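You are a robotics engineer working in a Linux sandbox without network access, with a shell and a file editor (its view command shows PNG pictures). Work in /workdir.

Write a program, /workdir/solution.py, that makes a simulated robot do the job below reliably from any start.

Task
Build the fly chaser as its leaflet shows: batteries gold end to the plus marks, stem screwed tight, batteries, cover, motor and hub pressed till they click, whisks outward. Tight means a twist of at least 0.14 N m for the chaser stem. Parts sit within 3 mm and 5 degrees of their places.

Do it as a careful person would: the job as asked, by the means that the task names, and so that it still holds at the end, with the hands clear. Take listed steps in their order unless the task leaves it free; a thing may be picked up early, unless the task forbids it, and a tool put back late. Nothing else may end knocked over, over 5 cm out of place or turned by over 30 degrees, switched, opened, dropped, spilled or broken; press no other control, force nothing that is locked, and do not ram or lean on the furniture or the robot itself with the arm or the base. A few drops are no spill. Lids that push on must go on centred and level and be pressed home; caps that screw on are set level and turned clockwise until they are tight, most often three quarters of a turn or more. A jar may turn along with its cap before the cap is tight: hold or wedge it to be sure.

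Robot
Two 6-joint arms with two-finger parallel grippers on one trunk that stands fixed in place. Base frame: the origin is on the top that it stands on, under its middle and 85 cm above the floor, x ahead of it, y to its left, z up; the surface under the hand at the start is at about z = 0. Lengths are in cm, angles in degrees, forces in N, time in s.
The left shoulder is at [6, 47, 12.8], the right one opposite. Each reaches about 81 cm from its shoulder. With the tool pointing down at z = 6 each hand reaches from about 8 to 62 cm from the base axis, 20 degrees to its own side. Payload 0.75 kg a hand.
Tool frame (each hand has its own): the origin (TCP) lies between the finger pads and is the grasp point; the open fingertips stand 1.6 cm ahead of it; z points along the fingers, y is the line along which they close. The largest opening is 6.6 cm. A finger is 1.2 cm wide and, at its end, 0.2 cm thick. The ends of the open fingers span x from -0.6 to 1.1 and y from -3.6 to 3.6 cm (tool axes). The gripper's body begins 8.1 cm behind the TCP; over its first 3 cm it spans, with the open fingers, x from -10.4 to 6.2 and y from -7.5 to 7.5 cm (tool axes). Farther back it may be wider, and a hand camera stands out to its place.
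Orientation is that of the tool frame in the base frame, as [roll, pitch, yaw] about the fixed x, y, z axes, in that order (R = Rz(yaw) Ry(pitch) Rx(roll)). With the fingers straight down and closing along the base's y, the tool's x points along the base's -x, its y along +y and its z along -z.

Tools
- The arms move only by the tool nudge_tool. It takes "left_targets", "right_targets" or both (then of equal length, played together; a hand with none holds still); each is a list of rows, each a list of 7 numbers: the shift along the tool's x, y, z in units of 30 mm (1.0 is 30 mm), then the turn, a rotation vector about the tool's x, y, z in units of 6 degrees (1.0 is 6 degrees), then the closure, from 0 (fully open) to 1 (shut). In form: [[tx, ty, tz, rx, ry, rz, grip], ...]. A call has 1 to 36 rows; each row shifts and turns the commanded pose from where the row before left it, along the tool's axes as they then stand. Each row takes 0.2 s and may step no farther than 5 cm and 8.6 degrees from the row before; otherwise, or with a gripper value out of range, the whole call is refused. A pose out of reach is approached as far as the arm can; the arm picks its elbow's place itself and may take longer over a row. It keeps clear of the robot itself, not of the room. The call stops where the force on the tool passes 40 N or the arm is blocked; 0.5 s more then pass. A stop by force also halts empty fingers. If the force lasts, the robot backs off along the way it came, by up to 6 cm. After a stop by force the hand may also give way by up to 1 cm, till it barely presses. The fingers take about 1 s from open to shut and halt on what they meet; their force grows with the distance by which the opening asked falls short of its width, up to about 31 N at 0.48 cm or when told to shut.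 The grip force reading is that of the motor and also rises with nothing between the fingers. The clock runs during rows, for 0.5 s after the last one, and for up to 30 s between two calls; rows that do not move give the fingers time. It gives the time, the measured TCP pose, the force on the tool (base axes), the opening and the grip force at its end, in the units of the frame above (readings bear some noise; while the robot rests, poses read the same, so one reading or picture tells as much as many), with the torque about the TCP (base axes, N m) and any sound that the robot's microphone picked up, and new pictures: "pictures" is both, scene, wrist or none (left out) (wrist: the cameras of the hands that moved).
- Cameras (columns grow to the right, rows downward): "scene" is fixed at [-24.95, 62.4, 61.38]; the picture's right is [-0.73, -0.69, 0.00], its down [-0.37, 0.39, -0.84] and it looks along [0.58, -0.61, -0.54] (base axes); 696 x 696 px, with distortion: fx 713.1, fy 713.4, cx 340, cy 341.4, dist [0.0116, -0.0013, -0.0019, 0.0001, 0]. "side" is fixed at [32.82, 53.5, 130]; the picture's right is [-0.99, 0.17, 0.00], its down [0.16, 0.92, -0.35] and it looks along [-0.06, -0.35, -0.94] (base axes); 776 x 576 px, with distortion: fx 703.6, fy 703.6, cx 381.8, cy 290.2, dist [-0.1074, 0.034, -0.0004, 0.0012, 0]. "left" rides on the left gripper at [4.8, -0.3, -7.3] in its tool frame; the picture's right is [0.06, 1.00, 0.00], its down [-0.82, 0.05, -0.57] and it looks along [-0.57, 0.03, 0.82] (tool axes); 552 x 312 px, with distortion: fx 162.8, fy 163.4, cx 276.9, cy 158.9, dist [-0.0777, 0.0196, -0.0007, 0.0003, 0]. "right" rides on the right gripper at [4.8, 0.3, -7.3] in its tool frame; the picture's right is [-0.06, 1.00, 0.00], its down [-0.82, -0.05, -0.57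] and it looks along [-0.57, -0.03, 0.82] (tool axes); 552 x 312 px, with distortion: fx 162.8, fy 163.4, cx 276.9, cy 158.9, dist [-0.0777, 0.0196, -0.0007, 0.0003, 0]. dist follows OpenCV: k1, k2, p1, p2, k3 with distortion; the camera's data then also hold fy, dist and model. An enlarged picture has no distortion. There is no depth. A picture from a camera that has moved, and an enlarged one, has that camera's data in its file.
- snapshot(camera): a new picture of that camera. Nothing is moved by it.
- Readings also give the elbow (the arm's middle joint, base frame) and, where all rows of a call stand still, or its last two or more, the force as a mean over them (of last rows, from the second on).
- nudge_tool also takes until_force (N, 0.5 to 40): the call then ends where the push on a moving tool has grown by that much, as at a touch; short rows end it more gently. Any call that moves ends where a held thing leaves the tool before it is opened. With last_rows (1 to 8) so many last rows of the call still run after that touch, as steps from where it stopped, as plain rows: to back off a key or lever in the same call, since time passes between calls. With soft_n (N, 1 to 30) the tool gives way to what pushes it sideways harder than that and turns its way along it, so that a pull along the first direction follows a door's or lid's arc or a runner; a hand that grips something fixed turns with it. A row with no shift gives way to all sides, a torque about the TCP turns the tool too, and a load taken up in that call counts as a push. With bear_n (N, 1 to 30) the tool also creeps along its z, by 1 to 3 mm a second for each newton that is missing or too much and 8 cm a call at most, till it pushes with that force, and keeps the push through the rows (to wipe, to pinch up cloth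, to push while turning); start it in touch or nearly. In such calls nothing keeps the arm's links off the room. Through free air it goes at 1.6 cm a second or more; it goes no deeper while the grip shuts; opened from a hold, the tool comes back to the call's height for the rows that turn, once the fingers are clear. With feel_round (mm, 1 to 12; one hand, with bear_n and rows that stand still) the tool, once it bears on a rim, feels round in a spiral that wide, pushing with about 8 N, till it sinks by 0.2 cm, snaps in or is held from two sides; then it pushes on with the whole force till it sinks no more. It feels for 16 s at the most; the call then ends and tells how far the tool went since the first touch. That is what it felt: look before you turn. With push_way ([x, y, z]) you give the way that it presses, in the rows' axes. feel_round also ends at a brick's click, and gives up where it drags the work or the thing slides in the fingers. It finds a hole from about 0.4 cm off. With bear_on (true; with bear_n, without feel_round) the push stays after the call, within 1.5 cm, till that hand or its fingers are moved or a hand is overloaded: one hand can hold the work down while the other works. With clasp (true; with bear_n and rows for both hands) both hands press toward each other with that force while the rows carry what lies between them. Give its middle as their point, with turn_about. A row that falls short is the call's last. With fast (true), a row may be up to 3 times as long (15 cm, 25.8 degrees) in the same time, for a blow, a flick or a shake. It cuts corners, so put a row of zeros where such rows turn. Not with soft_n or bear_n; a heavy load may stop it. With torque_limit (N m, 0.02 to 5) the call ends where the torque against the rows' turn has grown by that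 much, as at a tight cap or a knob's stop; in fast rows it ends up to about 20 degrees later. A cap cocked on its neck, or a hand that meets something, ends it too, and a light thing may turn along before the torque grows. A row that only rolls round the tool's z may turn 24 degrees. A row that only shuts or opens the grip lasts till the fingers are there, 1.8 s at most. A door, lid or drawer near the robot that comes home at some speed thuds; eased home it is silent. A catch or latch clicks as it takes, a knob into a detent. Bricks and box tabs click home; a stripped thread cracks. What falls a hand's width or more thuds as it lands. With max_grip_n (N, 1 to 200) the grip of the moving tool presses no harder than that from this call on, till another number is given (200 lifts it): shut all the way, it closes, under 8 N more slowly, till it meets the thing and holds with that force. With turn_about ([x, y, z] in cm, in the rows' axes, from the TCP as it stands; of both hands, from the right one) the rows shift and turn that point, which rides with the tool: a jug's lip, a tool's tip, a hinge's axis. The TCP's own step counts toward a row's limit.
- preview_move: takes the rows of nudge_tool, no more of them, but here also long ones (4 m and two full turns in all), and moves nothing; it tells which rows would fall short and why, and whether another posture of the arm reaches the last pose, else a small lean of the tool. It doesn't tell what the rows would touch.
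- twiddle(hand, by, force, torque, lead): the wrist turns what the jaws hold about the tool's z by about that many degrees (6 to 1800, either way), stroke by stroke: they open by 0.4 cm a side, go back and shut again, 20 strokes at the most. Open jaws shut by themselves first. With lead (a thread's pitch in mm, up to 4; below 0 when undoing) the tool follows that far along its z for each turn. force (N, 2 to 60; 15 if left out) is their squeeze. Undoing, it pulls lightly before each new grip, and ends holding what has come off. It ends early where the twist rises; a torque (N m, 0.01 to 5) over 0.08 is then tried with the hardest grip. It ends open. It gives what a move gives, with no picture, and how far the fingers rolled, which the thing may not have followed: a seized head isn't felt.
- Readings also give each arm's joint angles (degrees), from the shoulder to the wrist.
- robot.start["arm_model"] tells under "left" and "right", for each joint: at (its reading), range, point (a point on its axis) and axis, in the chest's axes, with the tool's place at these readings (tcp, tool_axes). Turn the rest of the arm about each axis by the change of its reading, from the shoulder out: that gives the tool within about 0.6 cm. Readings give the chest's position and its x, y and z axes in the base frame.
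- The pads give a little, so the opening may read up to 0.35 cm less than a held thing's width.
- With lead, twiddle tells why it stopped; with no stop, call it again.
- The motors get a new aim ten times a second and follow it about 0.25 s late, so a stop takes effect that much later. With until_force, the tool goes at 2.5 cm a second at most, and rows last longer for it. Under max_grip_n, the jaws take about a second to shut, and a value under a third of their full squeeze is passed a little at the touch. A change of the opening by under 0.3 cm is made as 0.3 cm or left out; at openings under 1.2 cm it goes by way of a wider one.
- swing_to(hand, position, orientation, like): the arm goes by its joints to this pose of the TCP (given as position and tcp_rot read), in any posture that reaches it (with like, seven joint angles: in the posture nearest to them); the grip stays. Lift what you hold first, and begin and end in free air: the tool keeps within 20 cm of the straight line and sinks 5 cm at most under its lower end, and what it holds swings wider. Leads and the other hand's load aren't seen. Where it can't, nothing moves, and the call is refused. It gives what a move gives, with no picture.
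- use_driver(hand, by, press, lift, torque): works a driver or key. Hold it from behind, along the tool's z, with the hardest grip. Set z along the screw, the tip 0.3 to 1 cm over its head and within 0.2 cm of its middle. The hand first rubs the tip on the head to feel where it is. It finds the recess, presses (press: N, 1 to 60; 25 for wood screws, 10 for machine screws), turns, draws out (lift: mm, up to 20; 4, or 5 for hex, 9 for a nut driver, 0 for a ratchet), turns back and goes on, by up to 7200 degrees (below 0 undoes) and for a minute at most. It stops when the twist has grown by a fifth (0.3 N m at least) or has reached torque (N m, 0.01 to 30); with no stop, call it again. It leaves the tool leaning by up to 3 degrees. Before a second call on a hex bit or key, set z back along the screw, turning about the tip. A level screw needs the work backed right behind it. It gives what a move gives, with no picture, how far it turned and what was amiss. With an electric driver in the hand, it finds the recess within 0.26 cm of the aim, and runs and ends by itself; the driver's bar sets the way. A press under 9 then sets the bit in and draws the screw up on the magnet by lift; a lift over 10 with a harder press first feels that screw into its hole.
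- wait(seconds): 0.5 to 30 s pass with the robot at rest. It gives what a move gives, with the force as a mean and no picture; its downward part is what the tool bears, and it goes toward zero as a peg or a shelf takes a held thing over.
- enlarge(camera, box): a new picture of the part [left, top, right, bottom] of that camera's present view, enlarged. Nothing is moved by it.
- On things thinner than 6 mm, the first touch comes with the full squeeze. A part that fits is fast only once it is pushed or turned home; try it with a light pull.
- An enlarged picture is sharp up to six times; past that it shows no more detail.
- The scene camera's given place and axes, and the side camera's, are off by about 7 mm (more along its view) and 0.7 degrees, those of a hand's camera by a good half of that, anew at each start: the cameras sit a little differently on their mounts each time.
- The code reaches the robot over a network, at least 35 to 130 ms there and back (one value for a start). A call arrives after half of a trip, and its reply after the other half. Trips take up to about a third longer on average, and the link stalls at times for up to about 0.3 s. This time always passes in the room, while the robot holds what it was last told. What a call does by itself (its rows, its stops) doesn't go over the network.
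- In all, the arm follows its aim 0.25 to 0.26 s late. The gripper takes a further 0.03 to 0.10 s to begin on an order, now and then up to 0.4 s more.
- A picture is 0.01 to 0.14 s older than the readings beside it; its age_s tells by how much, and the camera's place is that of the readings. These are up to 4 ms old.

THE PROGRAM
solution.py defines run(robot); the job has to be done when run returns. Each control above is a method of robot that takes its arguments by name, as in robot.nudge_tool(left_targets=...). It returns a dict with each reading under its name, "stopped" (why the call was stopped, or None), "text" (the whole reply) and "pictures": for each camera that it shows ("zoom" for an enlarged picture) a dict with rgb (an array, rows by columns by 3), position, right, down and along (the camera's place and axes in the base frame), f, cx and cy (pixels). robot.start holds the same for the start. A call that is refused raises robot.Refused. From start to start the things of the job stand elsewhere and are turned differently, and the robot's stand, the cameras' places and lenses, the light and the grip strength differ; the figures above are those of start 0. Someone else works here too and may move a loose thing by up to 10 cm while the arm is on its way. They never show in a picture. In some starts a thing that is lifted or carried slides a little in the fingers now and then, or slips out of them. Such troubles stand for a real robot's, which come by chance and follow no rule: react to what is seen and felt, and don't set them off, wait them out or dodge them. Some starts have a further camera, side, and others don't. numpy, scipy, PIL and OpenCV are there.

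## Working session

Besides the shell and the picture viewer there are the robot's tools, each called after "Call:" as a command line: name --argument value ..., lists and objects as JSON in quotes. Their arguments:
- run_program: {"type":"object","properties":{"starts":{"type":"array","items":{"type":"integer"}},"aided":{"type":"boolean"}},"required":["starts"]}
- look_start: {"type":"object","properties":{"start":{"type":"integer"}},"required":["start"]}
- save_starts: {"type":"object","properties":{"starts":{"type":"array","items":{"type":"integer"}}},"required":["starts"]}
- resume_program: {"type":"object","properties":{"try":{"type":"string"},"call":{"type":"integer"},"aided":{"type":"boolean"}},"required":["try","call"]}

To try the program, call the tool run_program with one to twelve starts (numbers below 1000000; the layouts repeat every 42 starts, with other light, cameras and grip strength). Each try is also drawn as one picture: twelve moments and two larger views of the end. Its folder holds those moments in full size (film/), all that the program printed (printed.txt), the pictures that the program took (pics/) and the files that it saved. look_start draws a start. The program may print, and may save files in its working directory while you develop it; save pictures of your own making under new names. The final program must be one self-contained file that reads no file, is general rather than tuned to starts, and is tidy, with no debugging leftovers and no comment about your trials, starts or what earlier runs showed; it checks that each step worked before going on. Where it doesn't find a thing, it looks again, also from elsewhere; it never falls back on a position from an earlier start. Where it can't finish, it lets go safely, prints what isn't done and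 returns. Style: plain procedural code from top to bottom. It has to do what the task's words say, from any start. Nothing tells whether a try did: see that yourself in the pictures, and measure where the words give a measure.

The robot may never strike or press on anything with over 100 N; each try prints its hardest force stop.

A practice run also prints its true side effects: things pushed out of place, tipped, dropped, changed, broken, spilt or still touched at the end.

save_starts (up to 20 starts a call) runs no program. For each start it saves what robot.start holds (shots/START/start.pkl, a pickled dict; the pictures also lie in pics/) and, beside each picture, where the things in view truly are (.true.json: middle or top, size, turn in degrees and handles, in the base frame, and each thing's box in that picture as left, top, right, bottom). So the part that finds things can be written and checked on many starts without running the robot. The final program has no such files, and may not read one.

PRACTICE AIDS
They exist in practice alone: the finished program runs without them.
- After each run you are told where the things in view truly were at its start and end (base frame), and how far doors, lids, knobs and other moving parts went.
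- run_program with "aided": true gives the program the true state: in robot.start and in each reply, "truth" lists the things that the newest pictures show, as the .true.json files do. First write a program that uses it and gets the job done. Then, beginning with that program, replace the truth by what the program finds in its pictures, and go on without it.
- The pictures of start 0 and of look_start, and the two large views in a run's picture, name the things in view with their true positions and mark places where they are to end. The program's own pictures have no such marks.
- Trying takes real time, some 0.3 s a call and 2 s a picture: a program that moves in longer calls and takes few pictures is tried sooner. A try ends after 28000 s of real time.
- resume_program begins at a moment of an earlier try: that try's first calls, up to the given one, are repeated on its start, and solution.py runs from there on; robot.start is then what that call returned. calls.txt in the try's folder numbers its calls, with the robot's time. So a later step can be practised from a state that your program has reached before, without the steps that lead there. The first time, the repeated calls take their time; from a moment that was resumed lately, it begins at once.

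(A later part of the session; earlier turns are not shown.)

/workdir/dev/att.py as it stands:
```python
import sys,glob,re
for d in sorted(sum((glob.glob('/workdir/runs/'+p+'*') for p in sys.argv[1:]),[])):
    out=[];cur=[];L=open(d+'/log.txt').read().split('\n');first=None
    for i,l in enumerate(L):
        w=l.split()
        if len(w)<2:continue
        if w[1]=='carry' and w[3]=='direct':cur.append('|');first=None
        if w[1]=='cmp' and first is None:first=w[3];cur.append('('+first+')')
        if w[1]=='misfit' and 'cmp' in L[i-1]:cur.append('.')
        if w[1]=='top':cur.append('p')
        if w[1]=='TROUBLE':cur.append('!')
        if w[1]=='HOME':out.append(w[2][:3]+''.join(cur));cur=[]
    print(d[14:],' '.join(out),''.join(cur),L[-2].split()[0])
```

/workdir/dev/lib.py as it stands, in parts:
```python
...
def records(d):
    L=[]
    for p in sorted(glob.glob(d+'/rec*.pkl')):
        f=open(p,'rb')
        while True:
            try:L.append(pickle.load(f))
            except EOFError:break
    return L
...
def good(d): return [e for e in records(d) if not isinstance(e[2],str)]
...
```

Call:
run_program --starts '[1,6,14,15,16,17,18,19]' --aided true

```text
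start 1: the program ran to its end; ended at 1097 s after 961 calls; force stops 0; side effects: none; picture: runs/060_start1/film.png
truly, at the start (base frame, cm): fly chaser base middle [22.3, 5.1, 2.9], turned 179.0 degrees; pink fly whisk middle [26.1, 27.0, 1.9], turned -84.0 degrees; pink fly whisk middle [31.6, 41.9, 0.8], turned 93.0 degrees; chaser battery middle [22.9, 39.1, 1.5], turned 77.0 degrees; chaser battery middle [27.5, 42.7, 1.3], turned 83.0 degrees; battery cover middle [29.3, -14.1, 2.8], turned 31.0 degrees; chaser stem middle [32.7, -4.0, 7.5], turned 90.0 degrees; motor head middle [38.5, -4.7, 2.4], turned -137.0 degrees; red rotor hub middle [16.6, -21.1, 1.4], turned 84.0 degrees; impulse bag sealer press arm middle [50.0, -36.4, 13.2], turned to -24.0 degrees (shut -24.0, open 0.0); impulse bag sealer film dial middle [44.9, -54.5, 5.6], turned to 0.0 degrees (shut 0.0, open 90.0); impulse bag sealer middle [45.0, -40.0, 4.3], turned -90.0 degrees; wafer rolls bag middle [26.9, -43.9, 1.3]; ribbon reel middle [42.0, -70.0, 1.1], turned 90.0 degrees; order card middle [23.0, -27.0, 0.0], turned -90.0 degrees; market dial scale pan middle [56.7, 32.4, 20.3], slid to 0.0 (shut 0.0, open 1.6)
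truly, at the end (base frame, cm): fly chaser base middle [22.2, 5.2, 2.9], turned 179.0 degrees; pink fly whisk middle [13.1, -2.0, 21.6], turned -122.0 degrees; pink fly whisk middle [22.2, 12.8, 21.3], turned 58.0 degrees; chaser battery middle [25.2, 6.8, 4.1], turned 179.0 degrees; chaser battery middle [25.2, 3.6, 4.1], turned 179.0 degrees; battery cover middle [25.2, 5.2, 5.0], turned -1.0 degrees; chaser stem middle [17.6, 5.3, 10.1], turned -165.0 degrees; motor head middle [17.6, 5.4, 18.3], turned -64.0 degrees; red rotor hub middle [17.6, 5.4, 20.7], turned -122.0 degrees; wafer rolls bag middle [26.9, -43.9, 1.3]; impulse bag sealer press arm middle [50.0, -36.4, 13.2], turned to -24.0 degrees (shut -24.0, open 0.0); cookie can lid middle [21.5, 48.5, 0.2], turned 90.0 degrees; order card middle [23.0, -27.0, 0.0], turned -89.0 degrees; label printer print button middle [46.0, 49.5, 7.8], slid to -0.0 (shut 0.0, open 0.2); empty cookie can middle [22.0, 59.0, 5.0], turned 90.0 degrees; market dial scale pan middle [56.7, 32.4, 20.3], slid to 0.0 (shut 0.0, open 1.6)
truly, parts that move: impulse bag sealer press arm turns from -24 (shut) to 0 (open) degrees: -24 at the start, -24 to -24 on the way, -24 at the end; impulse bag sealer film dial turns from 0 (shut) to 90 (open) degrees: 0 at the start, 0 to 0 on the way, 0 at the end; market dial scale pan slides from 0 (shut) to 16 (open) mm: 0 at the start, 0 to 0 on the way, 0 at the end; label printer print button slides from 0 (shut) to 2 (open) mm: -0 at the start, -0 to -0 on the way, -0 at the end; label printer roll cover turns from 0 (shut) to 100 (open) degrees: -0 at the start, -0 to -0 on the way, -0 at the end; can seamer lifting lever turns from 0 (shut) to 50 (open) degrees: 0 at the start,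 0 to 0 on the way, 0 at the end

start 6: the program ran to its end; ended at 1239 s after 1069 calls; force stops 0; side effects: none; picture: runs/060_start6/film.png
truly, at the start (base frame, cm): fly chaser base middle [25.3, 11.1, 2.9], turned 169.0 degrees; pink fly whisk middle [41.4, 23.0, 1.6], turned 130.0 degrees; pink fly whisk middle [18.8, 25.9, 1.2], turned 87.0 degrees; chaser battery middle [30.3, 27.9, 1.5], turned 116.0 degrees; chaser battery middle [38.2, 37.0, 1.5], turned -53.0 degrees; battery cover middle [20.2, -10.7, 2.7], turned 58.0 degrees; chaser stem middle [37.5, -8.6, 7.5], turned 91.0 degrees; motor head middle [41.1, 5.9, 2.4], turned 164.0 degrees; red rotor hub middle [31.6, -13.7, 1.6], turned 176.0 degrees; small parts board middle [31.7, 6.3, 1.6], turned -89.0 degrees; fly chaser leaflet middle [58.0, -4.5, 13.3], turned -90.0 degrees; market dial scale pan middle [59.9, 28.7, 20.3], slid to 0.0 (shut 0.0, open 1.6); market dial scale middle [59.6, 28.6, 8.5], turned -81.0 degrees; label printer print button middle [51.0, 44.5, 7.8], slid to -0.0 (shut 0.0, open 0.2); cookie can lid middle [26.5, 43.5, 0.2], turned 90.0 degrees; order card middle [28.0, -32.0, 0.0], turned -90.0 degrees
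truly, at the end (base frame, cm): fly chaser base middle [25.2, 11.2, 2.9], turned 168.0 degrees; pink fly whisk middle [22.7, 20.7, 21.3], turned 77.0 degrees; pink fly whisk middle [18.9, 3.8, 21.5], turned -103.0 degrees; chaser battery middle [28.5, 12.1, 4.1], turned 167.0 degrees; chaser battery middle [27.8, 9.0, 4.1], turned 166.0 degrees; battery cover middle [28.2, 10.6, 5.0], turned -12.0 degrees; chaser stem middle [20.7, 12.2, 10.1], turned 163.0 degrees; motor head middle [20.8, 12.2, 18.3], turned -112.0 degrees; red rotor hub middle [20.8, 12.3, 20.7], turned 77.0 degrees; cookie can lid middle [26.5, 43.5, 0.2], turned 90.0 degrees; order card middle [28.0, -32.0, 0.0], turned -90.0 degrees; empty cookie can middle [27.0, 54.0, 5.0], turned 90.0 degrees; wafer rolls bag middle [31.9, -48.9, 1.3]; cookie can lid middle [27.0, 65.0, 10.2], turned 90.0 degrees; label printer print button middle [51.0, 44.5, 7.8], slid to -0.0 (shut 0.0, open 0.2); impulse bag sealer press arm middle [55.0, -41.4, 13.2], turned to -24.0 degrees (shut -24.0, open 0.0)
truly, parts that move: market dial scale pan slides from 0 (shut) to 16 (open) mm: 0 at the start, 0 to 0 on the way, 0 at the end; label printer print button slides from 0 (shut) to 2 (open) mm: -0 at the start, -0 to -0 on the way, -0 at the end; impulse bag sealer press arm turns from -24 (shut) to 0 (open) degrees: -24 at the start, -24 to -24 on the way, -24 at the end; label printer roll cover turns from 0 (shut) to 100 (open) degrees: -0 at the start, -0 to -0 on the way, -0 at the end; impulse bag sealer film dial turns from 0 (shut) to 90 (open) degrees: 0 at the start, 0 to 0 on the way, 0 at the end

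start 14: the program ran to its end; ended at 1216 s after 1087 calls; force stops 0; side effects: none; picture: runs/060_start14/film.png
truly, at the start (base frame, cm): fly chaser base middle [35.2, 13.9, 2.9], turned 9.0 degrees; pink fly whisk middle [38.1, 29.2, 0.8], turned -162.0 degrees; pink fly whisk middle [20.5, 34.8, 0.4], turned 88.0 degrees; chaser battery middle [25.6, 38.4, 0.7], turned 13.0 degrees; chaser battery middle [27.2, 23.1, 1.5], turned -133.0 degrees; battery cover middle [26.1, -16.2, 2.8], turned -177.0 degrees; chaser stem middle [37.7, -9.0, 7.5], turned 90.0 degrees; motor head middle [47.5, -17.4, 1.7], turned -18.0 degrees; red rotor hub middle [19.8, -21.5, 0.8], turned 87.0 degrees; small parts board middle [32.2, 6.0, 1.6], turned -90.0 degrees; market dial scale pan middle [56.7, 29.5, 20.3], slid to 0.0 (shut 0.0, open 1.6); fly chaser leaflet middle [58.7, -5.0, 13.3], turned -89.0 degrees; market dial scale middle [56.4, 29.6, 8.5], turned -97.0 degrees; cookie can lid middle [26.5, 43.6, 0.2], turned 90.0 degrees; label printer print button middle [51.0, 44.5, 7.8], slid to -0.0 (shut 0.0, open 0.2); empty cookie can middle [27.0, 54.0, 5.0], turned 90.0 degrees
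truly, at the end (base frame, cm): fly chaser base middle [35.4, 14.1, 2.9], turned 10.0 degrees; pink fly whisk middle [34.3, 21.6, 21.4], turned 130.0 degrees; pink fly whisk middle [45.4, 8.2, 21.4], turned -50.0 degrees; chaser battery middle [32.2, 15.1, 4.1], turned 10.0 degrees; chaser battery middle [32.7, 12.0, 4.1], turned 11.0 degrees; battery cover middle [32.4, 13.5, 5.0], turned 11.0 degrees; chaser stem middle [39.9, 14.9, 10.1], turned -146.0 degrees; motor head middle [39.9, 14.9, 18.3], turned 15.0 degrees; red rotor hub middle [39.9, 14.9, 20.7], turned 130.0 degrees; cookie can lid middle [26.5, 43.6, 0.2], turned 90.0 degrees; order card middle [28.0, -32.0, 0.0], turned -90.0 degrees; empty cookie can middle [27.0, 54.0, 5.0], turned 90.0 degrees; wafer rolls bag middle [31.9, -48.9, 1.3]; cookie can lid middle [27.0, 65.0, 10.2], turned 90.0 degrees; impulse bag sealer press arm middle [55.0, -41.4, 13.2], turned to -24.0 degrees (shut -24.0, open 0.0); market dial scale pan middle [56.7, 29.5, 20.3], slid to 0.0 (shut 0.0, open 1.6)
truly, parts that move: market dial scale pan slides from 0 (shut) to 16 (open) mm: 0 at the start, 0 to 0 on the way, 0 at the end; label printer print button slides from 0 (shut) to 2 (open) mm: -0 at the start, -0 to -0 on the way, -0 at the end; impulse bag sealer press arm turns from -24 (shut) to 0 (open) degrees: -24 at the start, -24 to -24 on the way, -24 at the end; impulse bag sealer film dial turns from 0 (shut) to 90 (open) degrees: 0 at the start, 0 to 0 on the way, 0 at the end; label printer roll cover turns from 0 (shut) to 100 (open) degrees: -0 at the start, -0 to -0 on the way, -0 at the end
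cover: the fingers do not get at the cover
cover: the cover is not where it was seen
cover: the cover is not where it should be

start 15: the program ran to its end; ended at 1187 s after 1073 calls; force stops 0; side effects: none; picture: runs/060_start15/film.png
truly, at the start (base frame, cm): fly chaser base middle [27.1, 20.0, 2.9], turned 170.0 degrees; pink fly whisk middle [33.1, 35.3, 2.4], turned 86.0 degrees; pink fly whisk middle [38.7, 37.4, 2.4], turned -90.0 degrees; chaser battery middle [26.5, 46.2, 1.5], turned 26.0 degrees; chaser battery middle [27.2, 30.0, 1.5], turned 67.0 degrees; battery cover middle [26.9, -0.3, 2.8], turned 77.0 degrees; chaser stem middle [37.7, 1.0, 7.5], turned 90.0 degrees; motor head middle [41.5, -13.1, 2.4], turned 88.0 degrees; red rotor hub middle [30.0, -14.6, 1.6], turned -49.0 degrees; impulse bag sealer film dial middle [49.9, -49.5, 5.6], turned to 0.0 degrees (shut 0.0, open 90.0); wafer rolls bag middle [31.9, -38.9, 1.3]; impulse bag sealer press arm middle [55.0, -31.4, 13.2], turned to -24.0 degrees (shut -24.0, open 0.0); impulse bag sealer middle [50.0, -35.0, 4.3], turned -90.0 degrees; ribbon reel middle [47.0, -65.0, 1.1], turned 90.0 degrees; label printer print button middle [51.0, 54.5, 7.8], slid to -0.0 (shut 0.0, open 0.2); cookie can lid middle [26.5, 53.5, 0.2], turned 90.0 degrees
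truly, at the end (base frame, cm): fly chaser base middle [27.0, 20.0, 2.9], turned 169.0 degrees; pink fly whisk middle [15.5, 15.8, 21.5], turned -143.0 degrees; pink fly whisk middle [29.5, 26.1, 21.4], turned 37.0 degrees; chaser battery middle [29.7, 17.9, 4.1], turned 170.0 degrees; chaser battery middle [30.3, 21.1, 4.1], turned 170.0 degrees; battery cover middle [30.0, 19.5, 5.0], turned 169.0 degrees; chaser stem middle [22.5, 20.9, 10.1], turned 89.0 degrees; motor head middle [22.5, 20.9, 18.3], turned -85.0 degrees; red rotor hub middle [22.5, 20.9, 20.7], turned -143.0 degrees; wafer rolls bag middle [31.9, -38.9, 1.3]; cookie can lid middle [26.5, 53.5, 0.2], turned 90.0 degrees; order card middle [28.0, -22.0, 0.0], turned -90.0 degrees; impulse bag sealer press arm middle [55.0, -31.4, 13.2], turned to -24.0 degrees (shut -24.0, open 0.0); empty cookie can middle [27.0, 64.0, 5.0], turned 90.0 degrees; small parts board middle [32.2, 16.0, 1.6], turned -90.0 degrees; impulse bag sealer film dial middle [49.9, -49.5, 5.6], turned to 0.0 degrees (shut 0.0, open 90.0)
truly, parts that move: impulse bag sealer film dial turns from 0 (shut) to 90 (open) degrees: 0 at the start, 0 to 0 on the way, 0 at the end; impulse bag sealer press arm turns from -24 (shut) to 0 (open) degrees: -24 at the start, -24 to -24 on the way, -24 at the end; label printer print button slides from 0 (shut) to 2 (open) mm: -0 at the start, -0 to -0 on the way, -0 at the end; market dial scale pan slides from 0 (shut) to 16 (open) mm: 0 at the start, 0 to 0 on the way, 0 at the end; label printer roll cover turns from 0 (shut) to 100 (open) degrees: -0 at the start, -0 to -0 on the way, -0 at the end
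battery: the fingers do not get at the battery
motor: the fingers do not get at the motor

start 16: the program ran to its end; ended at 1240 s after 1169 calls; force stops 0; side effects: none; picture: runs/060_start16/film.png
truly, at the start (base frame, cm): fly chaser base middle [35.7, 0.1, 2.9], turned -98.0 degrees; pink fly whisk middle [28.5, 20.4, 1.2], turned -82.0 degrees; pink fly whisk middle [20.5, 27.4, 0.8], turned 111.0 degrees; chaser battery middle [13.8, 20.0, 0.7], turned 53.0 degrees; chaser battery middle [44.8, 28.5, 0.7], turned 92.0 degrees; battery cover middle [22.6, -19.3, 2.8], turned 176.0 degrees; chaser stem middle [37.7, -14.0, 7.5], turned 90.0 degrees; motor head middle [42.2, -27.7, 2.4], turned 94.0 degrees; red rotor hub middle [30.8, -27.5, 1.6], turned 91.0 degrees; market dial scale pan middle [57.9, 25.0, 20.3], slid to 0.0 (shut 0.0, open 1.6); small parts board middle [32.2, 1.0, 1.6], turned -90.0 degrees; market dial scale middle [57.6, 25.0, 8.5], turned -96.0 degrees; cookie can lid middle [26.5, 38.5, 0.2], turned 90.0 degrees; label printer print button middle [51.0, 39.5, 7.8], slid to -0.0 (shut 0.0, open 0.2); fly chaser leaflet middle [58.0, -7.3, 13.3], turned -87.0 degrees; empty cookie can middle [27.0, 49.0, 5.0], turned 90.0 degrees
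truly, at the end (base frame, cm): fly chaser base middle [35.7, 0.0, 2.9], turned -99.0 degrees; pink fly whisk middle [36.4, -13.2, 21.4], turned -81.0 degrees; pink fly whisk middle [33.6, 4.0, 21.4], turned 99.0 degrees; chaser battery middle [34.6, 3.2, 4.1], turned -99.0 degrees; chaser battery middle [37.8, 2.8, 4.1], turned -100.0 degrees; battery cover middle [36.2, 2.9, 5.0], turned 81.0 degrees; chaser stem middle [35.0, -4.6, 10.1], turned 111.0 degrees; motor head middle [35.0, -4.6, 18.3], turned -86.0 degrees; red rotor hub middle [35.0, -4.6, 20.7], turned -81.0 degrees; empty cookie can middle [27.0, 49.0, 5.0], turned 90.0 degrees; cookie can lid middle [26.5, 38.5, 0.2], turned 90.0 degrees; cookie can lid middle [27.0, 60.0, 10.2], turned 90.0 degrees; order card middle [28.0, -37.0, 0.0], turned -90.0 degrees; wafer rolls bag middle [31.9, -53.9, 1.3]; cashew cookie middle [27.0, 60.0, 4.3], turned 90.0 degrees; full cookie can middle [27.0, 60.0, 5.0], turned 90.0 degrees
truly, parts that move: market dial scale pan slides from 0 (shut) to 16 (open) mm: 0 at the start, 0 to 0 on the way, 0 at the end; label printer print button slides from 0 (shut) to 2 (open) mm: -0 at the start, -0 to -0 on the way, -0 at the end; label printer roll cover turns from 0 (shut) to 100 (open) degrees: -0 at the start, -0 to -0 on the way, -0 at the end; impulse bag sealer press arm turns from -24 (shut) to 0 (open) degrees: -24 at the start, -24 to -24 on the way, -24 at the end; impulse bag sealer film dial turns from 0 (shut) to 90 (open) degrees: 0 at the start, 0 to 0 on the way, 0 at the end
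hub: the hub is not where it was seen
hub: the hub is not where it should be

start 17: the program ran to its end; ended at 1054 s after 984 calls; force stops 0; side effects: none; picture: runs/060_start17/film.png
truly, at the start (base frame, cm): fly chaser base middle [30.5, 13.5, 2.9], turned 125.0 degrees; pink fly whisk middle [27.0, 44.5, 1.0], turned 107.0 degrees; pink fly whisk middle [38.7, 32.4, 2.4], turned -90.0 degrees; chaser battery middle [42.7, 25.0, 1.5], turned 72.0 degrees; chaser battery middle [15.1, 28.3, 0.7], turned -54.0 degrees; battery cover middle [21.4, -5.1, 2.8], turned 50.0 degrees; chaser stem middle [37.7, -4.0, 7.5], turned 90.0 degrees; motor head middle [44.9, -13.8, 2.2], turned -78.0 degrees; red rotor hub middle [28.5, -16.9, 1.6], turned 86.0 degrees; small parts board middle [32.2, 11.0, 1.6], turned -90.0 degrees; market dial scale pan middle [57.4, 33.7, 20.3], slid to 0.0 (shut 0.0, open 1.6); fly chaser leaflet middle [58.0, 0.5, 13.3], turned -90.0 degrees; order card middle [28.0, -27.0, 0.0], turned -90.0 degrees; cookie can lid middle [26.5, 48.5, 0.2], turned 90.0 degrees; market dial scale middle [57.1, 33.7, 8.5], turned -103.0 degrees; label printer print button middle [51.0, 49.5, 7.8], slid to -0.0 (shut 0.0, open 0.2)
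truly, at the end (base frame, cm): fly chaser base middle [30.4, 13.8, 2.9], turned 124.0 degrees; pink fly whisk middle [26.3, 9.0, 21.4], turned -100.0 degrees; pink fly whisk middle [29.2, 26.1, 21.4], turned 80.0 degrees; chaser battery middle [33.4, 12.2, 4.1], turned 124.0 degrees; chaser battery middle [30.8, 10.4, 4.1], turned 124.0 degrees; battery cover middle [32.1, 11.3, 5.0], turned 124.0 degrees; chaser stem middle [27.8, 17.5, 10.1], turned 80.0 degrees; motor head middle [27.8, 17.6, 18.3], turned -110.0 degrees; red rotor hub middle [27.8, 17.6, 20.7], turned 80.0 degrees; wafer rolls bag middle [32.0, -43.9, 1.3]; cookie can lid middle [26.5, 48.5, 0.2], turned 90.0 degrees; order card middle [28.0, -27.0, 0.0], turned -90.0 degrees; empty cookie can middle [27.0, 59.0, 5.0], turned 90.0 degrees; market dial scale pan middle [57.4, 33.7, 20.3], slid to 0.0 (shut 0.0, open 1.6); impulse bag sealer press arm middle [55.0, -36.4, 13.2], turned to -24.0 degrees (shut -24.0, open 0.0); label printer print button middle [51.0, 49.5, 7.8], slid to -0.0 (shut 0.0, open 0.2)
truly, parts that move: market dial scale pan slides from 0 (shut) to 16 (open) mm: 0 at the start, 0 to 0 on the way, 0 at the end; label printer print button slides from 0 (shut) to 2 (open) mm: -0 at the start, -0 to -0 on the way, -0 at the end; impulse bag sealer press arm turns from -24 (shut) to 0 (open) degrees: -24 at the start, -24 to -24 on the way, -24 at the end; impulse bag sealer film dial turns from 0 (shut) to 90 (open) degrees: 0 at the start, 0 to 0 on the way, 0 at the end; label printer roll cover turns from 0 (shut) to 100 (open) degrees: -0 at the start, -0 to -0 on the way, -0 at the end

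start 18: the program ran to its end; ended at 1052 s after 977 calls; force stops 0; side effects: none; picture: runs/060_start18/film.png
truly, at the start (base frame, cm): fly chaser base middle [29.7, 2.5, 2.9], turned 115.0 degrees; pink fly whisk middle [32.2, 22.4, 2.4], turned -90.0 degrees; pink fly whisk middle [43.5, 20.4, 0.9], turned -70.0 degrees; chaser battery middle [23.1, 35.1, 0.7], turned -14.0 degrees; chaser battery middle [24.8, 21.6, 1.7], turned -89.0 degrees; battery cover middle [23.1, -15.7, 2.8], turned -27.0 degrees; chaser stem middle [37.7, -14.0, 7.5], turned 90.0 degrees; motor head middle [40.3, 5.4, 2.4], turned -134.0 degrees; red rotor hub middle [23.0, -24.9, 1.6], turned 140.0 degrees; market dial scale pan middle [62.9, 24.2, 20.3], slid to -0.0 (shut 0.0, open 1.6); cookie can lid middle [26.8, 39.2, 0.2], turned 93.0 degrees; market dial scale middle [62.6, 24.3, 8.5], turned -101.0 degrees; small parts board middle [32.2, 1.0, 1.6], turned -90.0 degrees; label printer roll cover middle [58.3, 42.0, 10.4], turned to -0.0 degrees (shut 0.0, open 100.0); label printer middle [53.2, 42.0, 5.1], turned -90.0 degrees; empty cookie can middle [27.0, 49.0, 5.0], turned 90.0 degrees
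truly, at the end (base frame, cm): fly chaser base middle [29.7, 2.7, 2.9], turned 115.0 degrees; pink fly whisk middle [30.7, 15.1, 21.4], turned 70.0 degrees; pink fly whisk middle [24.8, -1.2, 21.5], turned -110.0 degrees; chaser battery middle [29.5, -0.7, 4.1], turned 116.0 degrees; chaser battery middle [32.4, 0.7, 4.1], turned 115.0 degrees; battery cover middle [31.0, 0.0, 5.0], turned 115.0 degrees; chaser stem middle [27.7, 6.9, 10.1], turned 174.0 degrees; motor head middle [27.7, 6.9, 18.3], turned 9.0 degrees; red rotor hub middle [27.8, 6.9, 20.7], turned -110.0 degrees; empty cookie can middle [27.0, 49.0, 5.0], turned 90.0 degrees; cookie can lid middle [26.8, 38.5, 0.2], turned 93.0 degrees; cookie can lid middle [27.0, 60.0, 10.2], turned 90.0 degrees; order card middle [28.0, -37.0, 0.0], turned -90.0 degrees; wafer rolls bag middle [32.0, -53.9, 1.3]; cashew cookie middle [27.0, 60.0, 4.3], turned 90.0 degrees; full cookie can middle [27.0, 60.0, 5.0], turned 90.0 degrees
truly, parts that move: market dial scale pan slides from 0 (shut) to 16 (open) mm: -0 at the start, -0 to -0 on the way, -0 at the end; label printer roll cover turns from 0 (shut) to 100 (open) degrees: -0 at the start, -0 to -0 on the way, -0 at the end; can seamer lifting lever turns from 0 (shut) to 50 (open) degrees: 0 at the start, 0 to 0 on the way, 0 at the end; label printer print button slides from 0 (shut) to 2 (open) mm: -0 at the start, -0 to -0 on the way, -0 at the end; impulse bag sealer press arm turns from -24 (shut) to 0 (open) degrees: -24 at the start, -24 to -24 on the way, -24 at the end; impulse bag sealer film dial turns from 0 (shut) to 90 (open) degrees: 0 at the start, 0 to 0 on the way, 0 at the end
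battery: the battery and the base do not show as they should

start 19: the program ran to its end; ended at 1442 s after 1297 calls; force stops 2, the hardest at 40 N; side effects: none; picture: runs/060_start19/film.png
truly, at the start (base frame, cm): fly chaser base middle [22.4, 18.9, 2.8], turned -179.0 degrees; pink fly whisk middle [31.1, 41.2, 1.2], turned 99.0 degrees; pink fly whisk middle [34.9, 29.8, 2.4], turned 3.0 degrees; chaser battery middle [18.0, 45.2, 0.7], turned -122.0 degrees; chaser battery middle [21.0, 27.7, 1.5], turned 119.0 degrees; battery cover middle [26.1, -3.1, 2.8], turned -27.0 degrees; chaser stem middle [37.7, -4.0, 7.5], turned 90.0 degrees; motor head middle [40.1, 0.9, 2.4], turned -171.0 degrees; red rotor hub middle [24.8, -18.1, 1.6], turned 27.0 degrees; small parts board middle [32.2, 11.0, 1.6], turned -90.0 degrees; fly chaser leaflet middle [55.6, 0.5, 13.3], turned -90.0 degrees; cookie can lid middle [26.5, 48.5, 0.2], turned 90.0 degrees; label printer print button middle [51.0, 49.5, 7.8], slid to -0.0 (shut 0.0, open 0.2); market dial scale pan middle [64.3, 33.2, 20.3], slid to -0.0 (shut 0.0, open 1.6); order card middle [28.0, -27.0, 0.0], turned -90.0 degrees; empty cookie can middle [27.0, 59.0, 5.0], turned 90.0 degrees
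truly, at the end (base frame, cm): fly chaser base middle [22.3, 19.1, 2.8], turned 178.0 degrees; pink fly whisk middle [19.6, 27.5, 21.2], turned 73.0 degrees; pink fly whisk middle [14.7, 10.9, 21.0], turned -106.0 degrees; chaser battery middle [25.2, 17.3, 4.1], turned 178.0 degrees; chaser battery middle [25.3, 20.5, 4.1], turned 178.0 degrees; battery cover middle [25.2, 18.9, 4.9], turned 178.0 degrees; chaser stem middle [17.5, 19.2, 9.8], turned -69.0 degrees; motor head middle [17.3, 19.2, 18.0], turned 13.0 degrees; red rotor hub middle [17.2, 19.2, 20.4], turned -106.0 degrees; wafer rolls bag middle [32.0, -43.9, 1.3]; cookie can lid middle [26.5, 48.5, 0.2], turned 90.0 degrees; order card middle [28.0, -27.0, 0.0], turned -90.0 degrees; empty cookie can middle [27.0, 59.0, 5.0], turned 90.0 degrees; impulse bag sealer press arm middle [55.0, -36.4, 13.2], turned to -24.0 degrees (shut -24.0, open 0.0); label printer print button middle [51.0, 49.5, 7.8], slid to -0.0 (shut 0.0, open 0.2); cookie can lid middle [27.0, 70.0, 10.2], turned 90.0 degrees
truly, parts that move: label printer print button slides from 0 (shut) to 2 (open) mm: -0 at the start, -0 to -0 on the way, -0 at the end; market dial scale pan slides from 0 (shut) to 16 (open) mm: -0 at the start, -0 to -0 on the way, -0 at the end; impulse bag sealer press arm turns from -24 (shut) to 0 (open) degrees: -24 at the start, -24 to -24 on the way, -24 at the end; impulse bag sealer film dial turns from 0 (shut) to 90 (open) degrees: 0 at the start, 0 to 0 on the way, 0 at the end; label printer roll cover turns from 0 (shut) to 100 (open) degrees: -0 at the start, -0 to -0 on the way, -0 at the end
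battery: the robot refused: row 1 steps farther than a row can; nothing moved
battery: the robot refused: row 1 steps farther than a row can; nothing moved
battery: the robot refused: row 1 steps farther than a row can; nothing moved
battery: the robot refused: row 1 steps farther than a row can; nothing moved
battery: the robot refused: row 1 steps farther than a row can; nothing moved
cover: the cover is not where it was seen
cover: the cover is not where it should be
```

```bash
cd /workdir; cp -r src /tmp/src_060; python3 dev/att.py 060; grep -n -B7 'TROUBLE' runs/060_start19/log.txt | cut -c1-240 | head -70; grep -n 'force' runs/060_start19/log.txt | cut -c1-200
```

```text
060_start1 bat|(0.67). bat|(0.63). cov|(0.86). ste|(0.72).p mot|(0.73).p hub|(0.64)..p whi|(0.86). whi|(0.0).  961
060_start14 bat|(0.75). bat|(0.82). cov!!!|(0.0). ste|(0.99).p mot|(0.63).p hub|(0.85).p whi|(0.0). whi|(0.8).  1087
060_start15 bat!|(0.7). bat|(0.79). cov|(0.97). ste|(0.85).p mot!|(0.61).p hub|(0.42).p whi|(0.78). whi|(0.78).p  1073
060_start16 bat|(0.8). bat|(0.79). cov|(0.94).. ste|(0.8).p mot|(0.57).p hub!!|(0.79).p whi|(0.84). whi|(0.82).  1169
060_start17 bat|(0.83). bat|(0.7). cov|(0.98). ste|(0.89).p mot|(0.63)..p hub|(0.64).p whi|(0.92). whi|(0.78).  984
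060_start18 bat|(0.8)!|(0.79). bat|(0.73). cov|(0.99). ste|(0.91).p mot|(0.58).p hub|(0.83).p whi|(0.98). whi|(0.75).  977
060_start19 bat|(0.78). bat!!!!!|(0.8).. cov!!|(0.88).p ste|(0.88).p mot|(0.45).ppp hub|(0.86).p whi|(0.88). whi|(0.55).  1282
060_start6 bat|(0.62). bat|(0.68). cov|(0.93). ste|(0.78).p mot|(0.64).p hub|(0.86).p whi|(0.0). whi|(0.0).  1068
28-176   by base 0.64 [-0.04  0.   -0.03 -0.06  0.1  -0.09]
29-176 misfit [0.   0.02 0.04] 0.31
30-176 HOME battery [([18.1, 45.2, 0.7], -121.0, 79), ([25.4, 20.6, 4.1], -179.0, 6)]
31-185 battery  m0.75 d[ 1.29 -0.21  0.1 ] yaw -1 tilt 1/79
32-185 misfit [  7.05 -27.92  -3.  ] 57.63
33-185 plan left direct 23.67 [-0.05  0.    1.21] [-0.11 -0.17 -0.98] 1.44 1.8 
34-190 hover 0.68 111 [ 0.03 -0.08  0.02 -2.16  1.37 -0.39]
35:191 TROUBLE the robot refused: row 1 steps farther than a row can; nothing moved
36-199 chaser 0.69 [ 0.01  0.11  0.2   0.7  -0.18  0.1 ]
37-206 battery  m0.76 d[ 1.32 -0.19  0.12] yaw -1 tilt 1/79
38-206 misfit [  7.01 -27.84  -3.49] 57.58
39-206 plan left direct 36.51 [-0.05  0.    1.21] [-0.1  -0.16 -0.98] 1.44 1.8 
40-211 hover 0.73 118 [ 0.01  0.03  0.15 -2.08  1.31 -0.46]
41:212 TROUBLE the robot refused: row 1 steps farther than a row can; nothing moved
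42-220 chaser 0.6 [-0.07 -0.01 -0.11  0.65 -0.04  0.23]
43-227 battery  m0.73 d[ 1.33 -0.2   0.17] yaw -1 tilt 0/79
44-227 misfit [  6.82 -27.85  -3.64] 57.39
45-227 plan left direct 40.89 [0.05 0.25 1.19] [-0.06  0.28 -0.96] 1.44 0.8 
46-232 hover 0.81 124 [-0.05 -0.03  0.17  0.68 -0.43 -0.34]
47:233 TROUBLE the robot refused: row 1 steps farther than a row can; nothing moved
48-241 chaser 0.51 [-0.02 -0.14 -0.15 -0.57  0.71 -0.79]
49-248 battery  m0.75 d[ 1.33 -0.28  0.12] yaw -1 tilt 0/79
50-248 misfit [  7.17 -27.86  -3.31] 58.14
51-248 plan left direct 57.81 [-0.05  0.    1.21] [-0.11 -0.17 -0.98] 1.44 1.8 
52-253 hover 0.64 115 [ 0.01 -0.08 -0.16 -3.05  1.94 -1.  ]
53:254 TROUBLE the robot refused: row 1 steps farther than a row can; nothing moved
54-262 chaser 0.64 [0.05 0.12 0.24 0.32 0.06 0.52]
55-305 found whisk[32. 41.  1.]0.80 whisk[36. 29.  3.]0.78 motor[41.  0.  3.]0.67 hub[ 25. -18.   2.]0.74 cover[27. -3.  3.]0.70 stem[38. -4.  8.]0.52 battery[20. 45.  1.]0.78
56-314 battery  m0.81 d[ 1.25 -0.19  0.15] yaw -1 tilt 1/79
57-314 misfit [  7.07 -27.86  -3.67] 57.47
58-314 plan left direct 60.65 [0.44 0.23 1.1 ] [-0.05  0.29 -0.95] 1.44 0.8 
59-319 hover 0.81 123 [ 0.09  0.08  0.18 -0.11  0.06  0.08]
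60:320 TROUBLE the robot refused: row 1 steps farther than a row can; nothing moved
--
92-429 misfit [0.01 0.01 0.01] 0.49
93-429 HOME battery [([25.4, 17.4, 4.1], -179.0, 103), ([25.4, 20.6, 4.1], -179.0, 6)]
94-438 cover    m0.70 d[ 0.52 -0.2   0.17] yaw 179 tilt 0/0
95-438   by board 0.89 [-0.01  0.17  0.08 -0.01 -0.   -0.06]
96-438 misfit [-0.05 22.1  -1.88] 28.64
97-438 plan left direct 0.57 [0.2  0.   4.13] [-0. -0. -1.] 1.32 1.8 
98-446 hover 0.01 134 [-0.01  0.   -0.13 -0.13 -0.5  -0.16]
99:446 TROUBLE the cover is not where it was seen
100-456 chaser 0.7 [-0.01  0.07  0.08  0.69  0.85  0.24]
101-467 misfit [ 0.02 22.18 -1.64] 28.82
102:467 TROUBLE the cover is not where it should be
211:935 nudge_tool {'stopped': 'stopped in row 2 (left hand): the force on the tool passed its limit at 40 N (the readings'}
226:984 nudge_tool {'stopped': 'stopped in row 1 (left hand): the force on the tool passed its limit at 40 N (the readings'}
```

```bash
cd /workdir; for s in 14 15 18; do echo == $s; grep -B5 'TROUBLE' runs/060_start$s/log.txt | cut -c1-420 | head -16; done
```

```text
== 14
265   by hub 0.87 [ 0.04  0.17  0.1   0.63 -0.53 -0.21]
265 misfit [-10.78 -28.17  -1.86] 6.49
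265 plan left direct 21.96 [0.   0.6  4.16] [ 0.02 -0.39 -0.92] 4.02 1.8 
274 hover 0.82 153 [ 0.08 -0.15 -0.27 -0.95  0.54  0.16]
285 creep 171:-21,-4/0 166:3,-3/4 168:4,0/5 167:4,1/10 166:2,11/12 165:3,11/11 162:5,9/11 149:4,9/10 112:-8,-10/11 [ 0.02 -0.46 -1.  ]
285 TROUBLE the fingers do not get at the cover
--
348 cover    m0.77 d[ 0.53 -0.2   0.11] yaw 180 tilt 0/0
348   by board 0.89 [ 0.05  0.   -0.1  -0.02 -0.08  0.02]
348 misfit [ -7.99 -12.74  -2.21] 82.28
348 plan left direct 1.29 [-0.2   0.    4.13] [ 0. -0. -1.] 1.32 1.8 
356 hover 0.03 133 [-0.06  0.18  0.04 -0.44 -0.44  3.41]
356 TROUBLE the cover is not where it was seen
365 chaser 0.65 [-0.06  0.11 -0.05  0.16  0.54  0.47]
375 misfit [ -8.06 -12.76  -2.2 ] 81.8
375 TROUBLE the cover is not where it should be
== 15
109   by board 0.48 [-0.01 -0.28  0.22 -0.    0.01  0.01]
109 misfit [ 4.61 -8.17 -2.44] 102.69
109 plan left direct 25.09 [0.05 0.   1.21] [-0.08 -0.19 -0.98] 1.44 1.8 
115 hover 0.77 124 [ 0.04  0.04  0.11 -0.37  0.16  0.15]
126 creep 188:4,3/0 162:-3,-4/0 139:-8,-7/0 121:-12,-12/0 103:-1,-9/0 81:3,-2/0 64:0,-2/1 63:-1,-2/6 62:-3,-1/14 62:-3,-1/14 [-0.08 -0.13 -0.6 ]
126 TROUBLE the fingers do not get at the battery
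--
615   by board 0.75 [-0.14 -0.25 -0.21  0.01  0.   -0.  ]
615 misfit [-27.29  29.9  -12.49] 87.31
615 plan right direct 6.68 [-0.06  0.58  2.5 ] [-0.05 -0.1  -0.99] 3.4 1.8 
620 hover 0.88 99 [ 0.15  0.09  0.14 -0.08 -2.52  2.68]
637 creep 179:10,-5/0 191:1,-16/2 193:-14,-13/1 198:-22,-21/4 192:-16,-17/6 188:-7,-9/7 177:-5,-8/8 175:1,-3/5 165:0,-3/7 158:-2,-6/8 131:6,-2/7 124:3,-6/9 123:4,-5/8 116:-6,0/8 114:-6,-1/9 [-0.06 -0.12 -1.11]
637 TROUBLE the fingers do not get at the motor
== 18
129 held 0.69 [ 0.   -0.   -0.04 -0.    0.17  0.18]
129 carry left direct 1.04
132 held 0.38 [-0.51 -0.02  0.71  0.04 -6.04 -1.24]
141 held 0.52 [-0.11  0.11  0.27 -0.02  0.47 -0.9 ]
148 cmp 0.4 0.8 held [ 0.13 -0.1  -0.32  0.    0.15 -0.  ] on [-0.01  0.07  0.23  0.55 -0.43 -0.05]
148 TROUBLE the battery and the base do not show as they should
```

```bash
cd /workdir; cat > /tmp/a.py <<'EOF'
exec(open('/workdir/dev/lib.py').read())
L=records('/workdir/runs/060_start19')
k=[i for i,e in enumerate(L) if isinstance(e[2],str)]
print(k)
for i in range(k[0]-5,k[0]+1):
    e=L[i];print(e[0],np.round(e[1].get('left_targets',[0]),2)[-2:],e[2] if isinstance(e[2],str) else (e[2].get('left_joint angles'),e[2].get('left_position')))
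L=good('/workdir/runs/060_start15')
for i in range(617,638):
    e=L[i];print(i,e[0],np.round(e[1].get('right_targets',[0]),2)[-1:],e[2].get('right_joint angles'),e[2].get('right_position'),e[2].get('right_force'))
EOF
python3 /tmp/a.py; sed -n 200,232p runs/060_start19/log.txt | cut -c1-200
```

```text
[187, 193, 194, 211, 217, 218, 235, 241, 242, 259, 265, 266, 328, 334, 335]
enlarge [0] (None, None)
swing_to [0] ([16.5, -22.6, 0.0, 135.3, -12.8, 89.9, 29.8], [20.85, 47.23, 13.24])
wait [0] ([16.5, -22.6, 0.0, 135.3, -12.9, 89.9, 29.7], [20.84, 47.23, 13.23])
enlarge [0] (None, None)
nudge_tool [[0.   0.   0.   0.   0.   0.   0.51]] ([16.5, -22.6, 0.0, 135.4, -12.9, 89.9, 29.6], [20.82, 47.24, 13.22])
swing_to [0] it found no way there; nothing moved
617 swing_to [0] [45.5, 35.8, 0.0, 65.4, -3.7, 83.9, -127.7] [41.99, -12.22, 8.02] [-11.2, -11.0, -1.7]
618 nudge_tool [[ 0.02  0.01  0.29 -0.01  0.04 -0.02  0.21]] [45.5, 35.9, 0.0, 68.2, -3.7, 80.5, -127.9] [41.87, -12.32, 6.42] [0.9, 2.1, 3.1]
619 wait [0] [45.4, 35.9, 0.0, 68.3, -3.7, 80.4, -128.0] [41.92, -12.35, 6.35] [0.1, 0.9, 3.9]
620 enlarge [0] None None None
621 nudge_tool [[-0.01 -0.    0.23 -0.    0.22 -0.19  0.21]] [46.0, 35.6, 0.0, 72.5, -6.1, 75.2, -128.7] [41.97, -12.67, 4.61] [10.5, 11.1, -1.9]
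622 nudge_tool [[ 0.05 -0.14 -0.28  0.17  0.05 -0.01  0.21]] [46.2, 35.4, 0.0, 72.1, -5.7, 75.7, -129.1] [41.8, -12.46, 4.93] [0.6, -0.6, -5.7]
623 nudge_tool [[ 0.02  0.01  0.07 -0.01  0.03 -0.01  0.21]] [46.2, 35.4, 0.0, 71.9, -5.7, 75.7, -129.1] [41.88, -12.34, 5.04] [-0.7, -0.9, -2.8]
624 nudge_tool [[ 0.    0.03  0.07 -0.04  0.01 -0.01  0.21]] [46.2, 35.4, 0.0, 71.9, -6.1, 75.5, -129.2] [42.02, -12.36, 5.07] [0.7, -0.1, -3.8]
625 nudge_tool [[-0.03  0.03  0.07 -0.04 -0.03 -0.    0.21]] [46.2, 35.4, 0.0, 71.9, -6.1, 75.2, -129.2] [42.09, -12.28, 5.11] [7.7, 7.4, -1.7]
626 nudge_tool [[-0.04  0.04  0.07 -0.06 -0.05 -0.    0.21]] [46.2, 35.3, 0.0, 72.0, -6.1, 75.2, -129.2] [42.04, -12.32, 5.06] [7.7, 8.2, 0.3]
627 nudge_tool [[-0.03  0.03  0.07 -0.05 -0.04 -0.    0.21]] [46.2, 35.3, 0.0, 72.0, -6.1, 75.5, -129.2] [41.95, -12.4, 5.02] [6.0, 4.9, 0.9]
628 nudge_tool [[-0.01  0.02  0.07 -0.03 -0.02 -0.    0.21]] [46.2, 35.3, 0.0, 72.3, -6.1, 75.3, -129.2] [41.93, -12.42, 4.91] [7.0, 6.6, 1.8]
629 nudge_tool [[-0.01  0.02  0.07 -0.02 -0.01 -0.    0.21]] [46.2, 35.3, 0.0, 72.3, -6.1, 75.5, -129.2] [41.88, -12.47, 4.9] [2.8, 1.1, -0.1]
630 nudge_tool [[-0.   -0.    0.07  0.   -0.   -0.    0.21]] [46.3, 35.3, 0.0, 72.5, -6.1, 75.2, -129.2] [41.89, -12.48, 4.8] [4.6, 5.1, 1.4]
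631 nudge_tool [[-0.   -0.    0.07  0.   -0.   -0.    0.21]] [46.3, 35.3, 0.0, 72.6, -6.1, 74.9, -129.2] [41.9, -12.46, 4.73] [3.5, 3.4, 2.1]
632 nudge_tool [[-0.01  0.01  0.07 -0.02 -0.   -0.    0.21]] [46.3, 35.3, 0.0, 73.2, -6.1, 74.4, -129.2] [41.82, -12.53, 4.46] [4.6, 4.3, 1.6]
633 nudge_tool [[ 0.01  0.    0.07 -0.    0.02 -0.01  0.21]] [46.3, 35.3, 0.0, 73.3, -6.1, 74.1, -129.1] [41.85, -12.5, 4.39] [3.6, 2.9, 3.1]
634 nudge_tool [[ 0.01  0.01  0.   -0.01  0.01 -0.    0.21]] [46.3, 35.3, 0.0, 73.3, -6.1, 74.1, -129.1] [41.84, -12.51, 4.38] [3.3, 3.3, 2.4]
635 nudge_tool [[ 0.01  0.01  0.   -0.01  0.01 -0.    0.21]] [46.3, 35.3, 0.0, 73.4, -6.4, 73.9, -129.1] [41.93, -12.56, 4.32] [4.0, 3.7, 2.1]
636 nudge_tool [[-0.   -0.    0.07  0.   -0.   -0.    0.21]] [46.3, 35.4, 0.0, 73.5, -6.4, 73.8, -129.1] [41.93, -12.55, 4.3] [1.2, 0.9, 3.2]
637 nudge_tool [[-0.01  0.    0.   -0.   -0.02  0.    0.21]] [46.3, 35.4, 0.0, 73.5, -6.4, 73.8, -129.1] [41.92, -12.56, 4.28] [0.2, 0.5, 3.3]
915 creep 169:4,8/0 147:0,3/0 126:0,1/0 107:-2,3/0 88:-5,2/0 66:-9,8/0 47:-9,5/0 18:-2,-4/0 [-0.02 -0.   -0.02]
918 creep 40:0,0/0 25:-1,2/0 21:-4,11/5 [-0.06  0.14 -0.05]
918 push [ 0.17  0.11 -1.2   0.43  0.13 -0.1 ] [ 1.8 -4.8  9.9]
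921 push [ 0.22  0.14 -1.13  0.49  0.09  0.16] [-1.5 -2.1 12.6]
922 push [ 0.12  0.11 -1.16  0.61  0.4   0.13] [-1.  -3.1 14.6]
925 push [ 0.14  0.09 -1.14  0.68  0.47  0.17] [-2.9  1.1 15.1]
928 push [ 0.2   0.14 -1.11  0.68  0.57  0.39] [-2.4 -1.  21.8]
931 push [ 0.14  0.19 -1.08  0.78  0.8   0.34] [-2.3 -1.4 29.1]
932 push [ 0.07  0.18 -1.09  0.8   0.95  0.31] [-3.9  0.8 29.6]
933 push [ 0.07  0.19 -1.07  0.78  0.94  0.32] [-2.9 -3.3 35.6]
934 push [ 0.1   0.19 -1.05  0.78  0.96  0.38] [-3.5 -4.  37.3]
935 nudge_tool {'stopped': 'stopped in row 2 (left hand): the force on the tool passed its limit at 40 N (the readings'}
943 motor    m0.68 d[ 0.94 -0.08  0.04] yaw -30 tilt 3/3
943 misfit [ 0.16 -0.02  0.14] 5.02
943 top left 0.01 2.2 [-0.04  0.01 -1.  ]
948 hover 0.75 105 [ 0.08  0.02  0.22  0.94  0.54 -0.03]
957 creep 183:-3,17/0 143:-5,8/0 120:-11,9/-1 96:-7,-4/0 71:-4,-3/0 62:-1,-4/0 46:-8,2/0 28:-7,0/0 [-0.08 -0.03  0.05]
961 creep 40:0,0/0 25:2,0/0 24:-1,8/4 22:-1,7/7 [-0.    0.07 -0.22]
961 push [-0.19  0.13 -1.16  0.48  0.14 -0.06] [ 2.8 -2.7 12. ]
964 push [-0.    0.1  -1.06  0.59 -0.21 -0.05] [ 0.9 -4.8 13.4]
967 push [ 0.14  0.08 -1.04  0.54 -0.57 -0.05] [ 0.2 -1.5 13.8]
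970 push [ 0.13  0.09 -1.02  0.56 -0.36  0.08] [-2.3  0.9 18.7]
973 push [ 0.14  0.1  -1.01  0.56 -0.25  0.18] [-3.6  1.4 20.5]
976 push [ 0.16  0.12 -1.    0.59 -0.25  0.11] [-5.1  3.4 22.4]
979 push [ 0.18  0.13 -0.97  0.61 -0.08  0.16] [-2.4 -0.1 30.5]
982 push [ 0.2   0.16 -0.94  0.62 -0.03  0.24] [-4.4 -1.1 35.1]
984 nudge_tool {'stopped': 'stopped in row 1 (left hand): the force on the tool passed its limit at 40 N (the readings'}
992 motor    m0.74 d[ 0.99 -0.14  0.11] yaw -69 tilt 3/2
992   by stem 0.47 [-0.08  0.13 -0.    0.9   0.19  0.02]
992 misfit [ 0.01 -0.1   0.1 ] 3.79
992 top left 0.03 2.2 [ 0.1   0.04 -0.99]
997 hover 0.75 112 [-0.1  -0.06  0.18 -0.32 -0.94 -0.03]
1008 creep 184:-19,-3/0 160:-6,0/0 149:-3,-1/0 132:0,0/0 108:2,2/0 84:7,1/0 74:7,6/0 46:10,4/0 31:9,-6/0 20:2,-2/0 [-0.01 -0.02 -0.02]
```

```bash
cd /workdir; cat > /tmp/a.py <<'EOF'
exec(open('/workdir/dev/lib.py').read())
L=records('/workdir/runs/060_start19')
for i in range(186,197):
    e=L[i];print(i,e[0],np.round(e[1].get('left_targets',[0]),2)[:3],e[1].get('position'),e[1].get('like'),e[2] if isinstance(e[2],str) else (e[2].get('left_joint angles'),e[2].get('left_position')))
EOF
python3 /tmp/a.py; sed -n 60,70p runs/060_start19/log.txt | cut -c1-200
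```

```text
186 nudge_tool [[0.   0.   0.   0.   0.   0.   0.51]] None None ([16.5, -22.6, 0.0, 135.4, -12.9, 89.9, 29.6], [20.82, 47.24, 13.22])
187 swing_to [0] [18.660707674740586, 46.01147009415783, 7.352436821094756] [-8.552228889730848, -30.018735907848825, 0.0, 149.9955524042272, 8.698454232713322, 71.19251618931354, -135.6270661231992] it found no way there; nothing moved
188 nudge_tool [[ 0.04 -0.03  0.12  0.23  0.06  1.09  0.51]
 [ 0.03 -0.04  0.12  0.24  0.03  1.08  0.51]
 [ 0.02 -0.04  0.12  0.24 -0.01  1.08  0.51]] None None ([2.4, -26.7, 0.0, 143.7, -0.9, 79.3, -64.3], [18.99, 46.72, 9.49])
189 nudge_tool [[ 0.01  0.01  0.13 -0.2   0.07  0.93  0.51]
 [ 0.01  0.01  0.13 -0.19  0.07  0.93  0.51]
 [ 0.01  0.01  0.12 -0.19  0.07  0.93  0.51]] None None ([2.4, -26.7, 0.0, 143.7, -0.9, 79.3, -64.3], [18.98, 46.72, 9.48])
190 wait [0] None None ([2.4, -26.7, 0.0, 143.7, -0.9, 79.3, -64.3], [18.96, 46.72, 9.48])
191 enlarge [0] None None (None, None)
192 nudge_tool [[ 0.05 -0.04  0.06  0.06  0.38  0.93  0.51]
 [-0.01 -0.05  0.13  0.02  0.22  0.88  0.51]
 [-0.02 -0.05  0.13  0.03  0.21  0.87  0.51]] None None ([2.4, -26.7, 0.0, 143.7, -0.9, 79.3, -64.3], [18.95, 46.72, 9.47])
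193 nudge_tool [[-1.2   0.32  0.81  1.12 -0.79  8.24  0.51]] None None row 1 steps farther than a row can; nothing moved
194 nudge_tool [[ 0.44  0.07 -0.58 -0.63 -1.06 -6.5   0.51]
 [ 0.11  0.22 -0.74  0.83 -1.11 -6.72  0.51]
 [-0.05  0.05 -0.91  1.52  0.29 -6.99  0.51]] None None row 1 steps farther than a row can; nothing moved
195 nudge_tool [0] None None ([2.4, -26.7, 0.0, 143.8, -0.9, 79.3, -64.3], [18.94, 46.72, 9.46])
196 nudge_tool [[0. 0. 0. 0. 0. 0. 0.]] None None ([2.2, -26.7, 0.0, 143.5, -2.0, 77.3, -64.8], [19.78, 47.15, 9.38])
320 TROUBLE the robot refused: row 1 steps farther than a row can; nothing moved
328 chaser 0.69 [-0.03  0.06 -0.35  0.2   0.35 -0.25]
336 battery  m0.73 d[ 1.3  -0.18  0.09] yaw -1 tilt 1/79
336 misfit [  7.09 -27.79  -3.5 ] 57.82
336 plan left direct 69.85 [-0.11  0.59  1.34] [-0.44  0.05 -0.9 ] 1.44 0.8 
341 hover 0.81 108 [ 0.17  0.06  0.22 -1.73  1.09  0.2 ]
351 creep 189:-5,16/0 168:0,7/0 145:-4,6/0 125:-5,5/0 105:5,-6/0 84:-1,-6/0 72:-3,-7/0 41:0,-1/0 19:-1,1/0 [-0.05  0.01 -0.03]
352 shut 1.29 32.6
355 held 0.78 [ 0.06  0.   -0.06 -0.17  0.82 -0.83]
355 carry left direct 3.65
359 held 0.66 [-0.3   0.01  0.42  0.09 -2.14  0.03]
```

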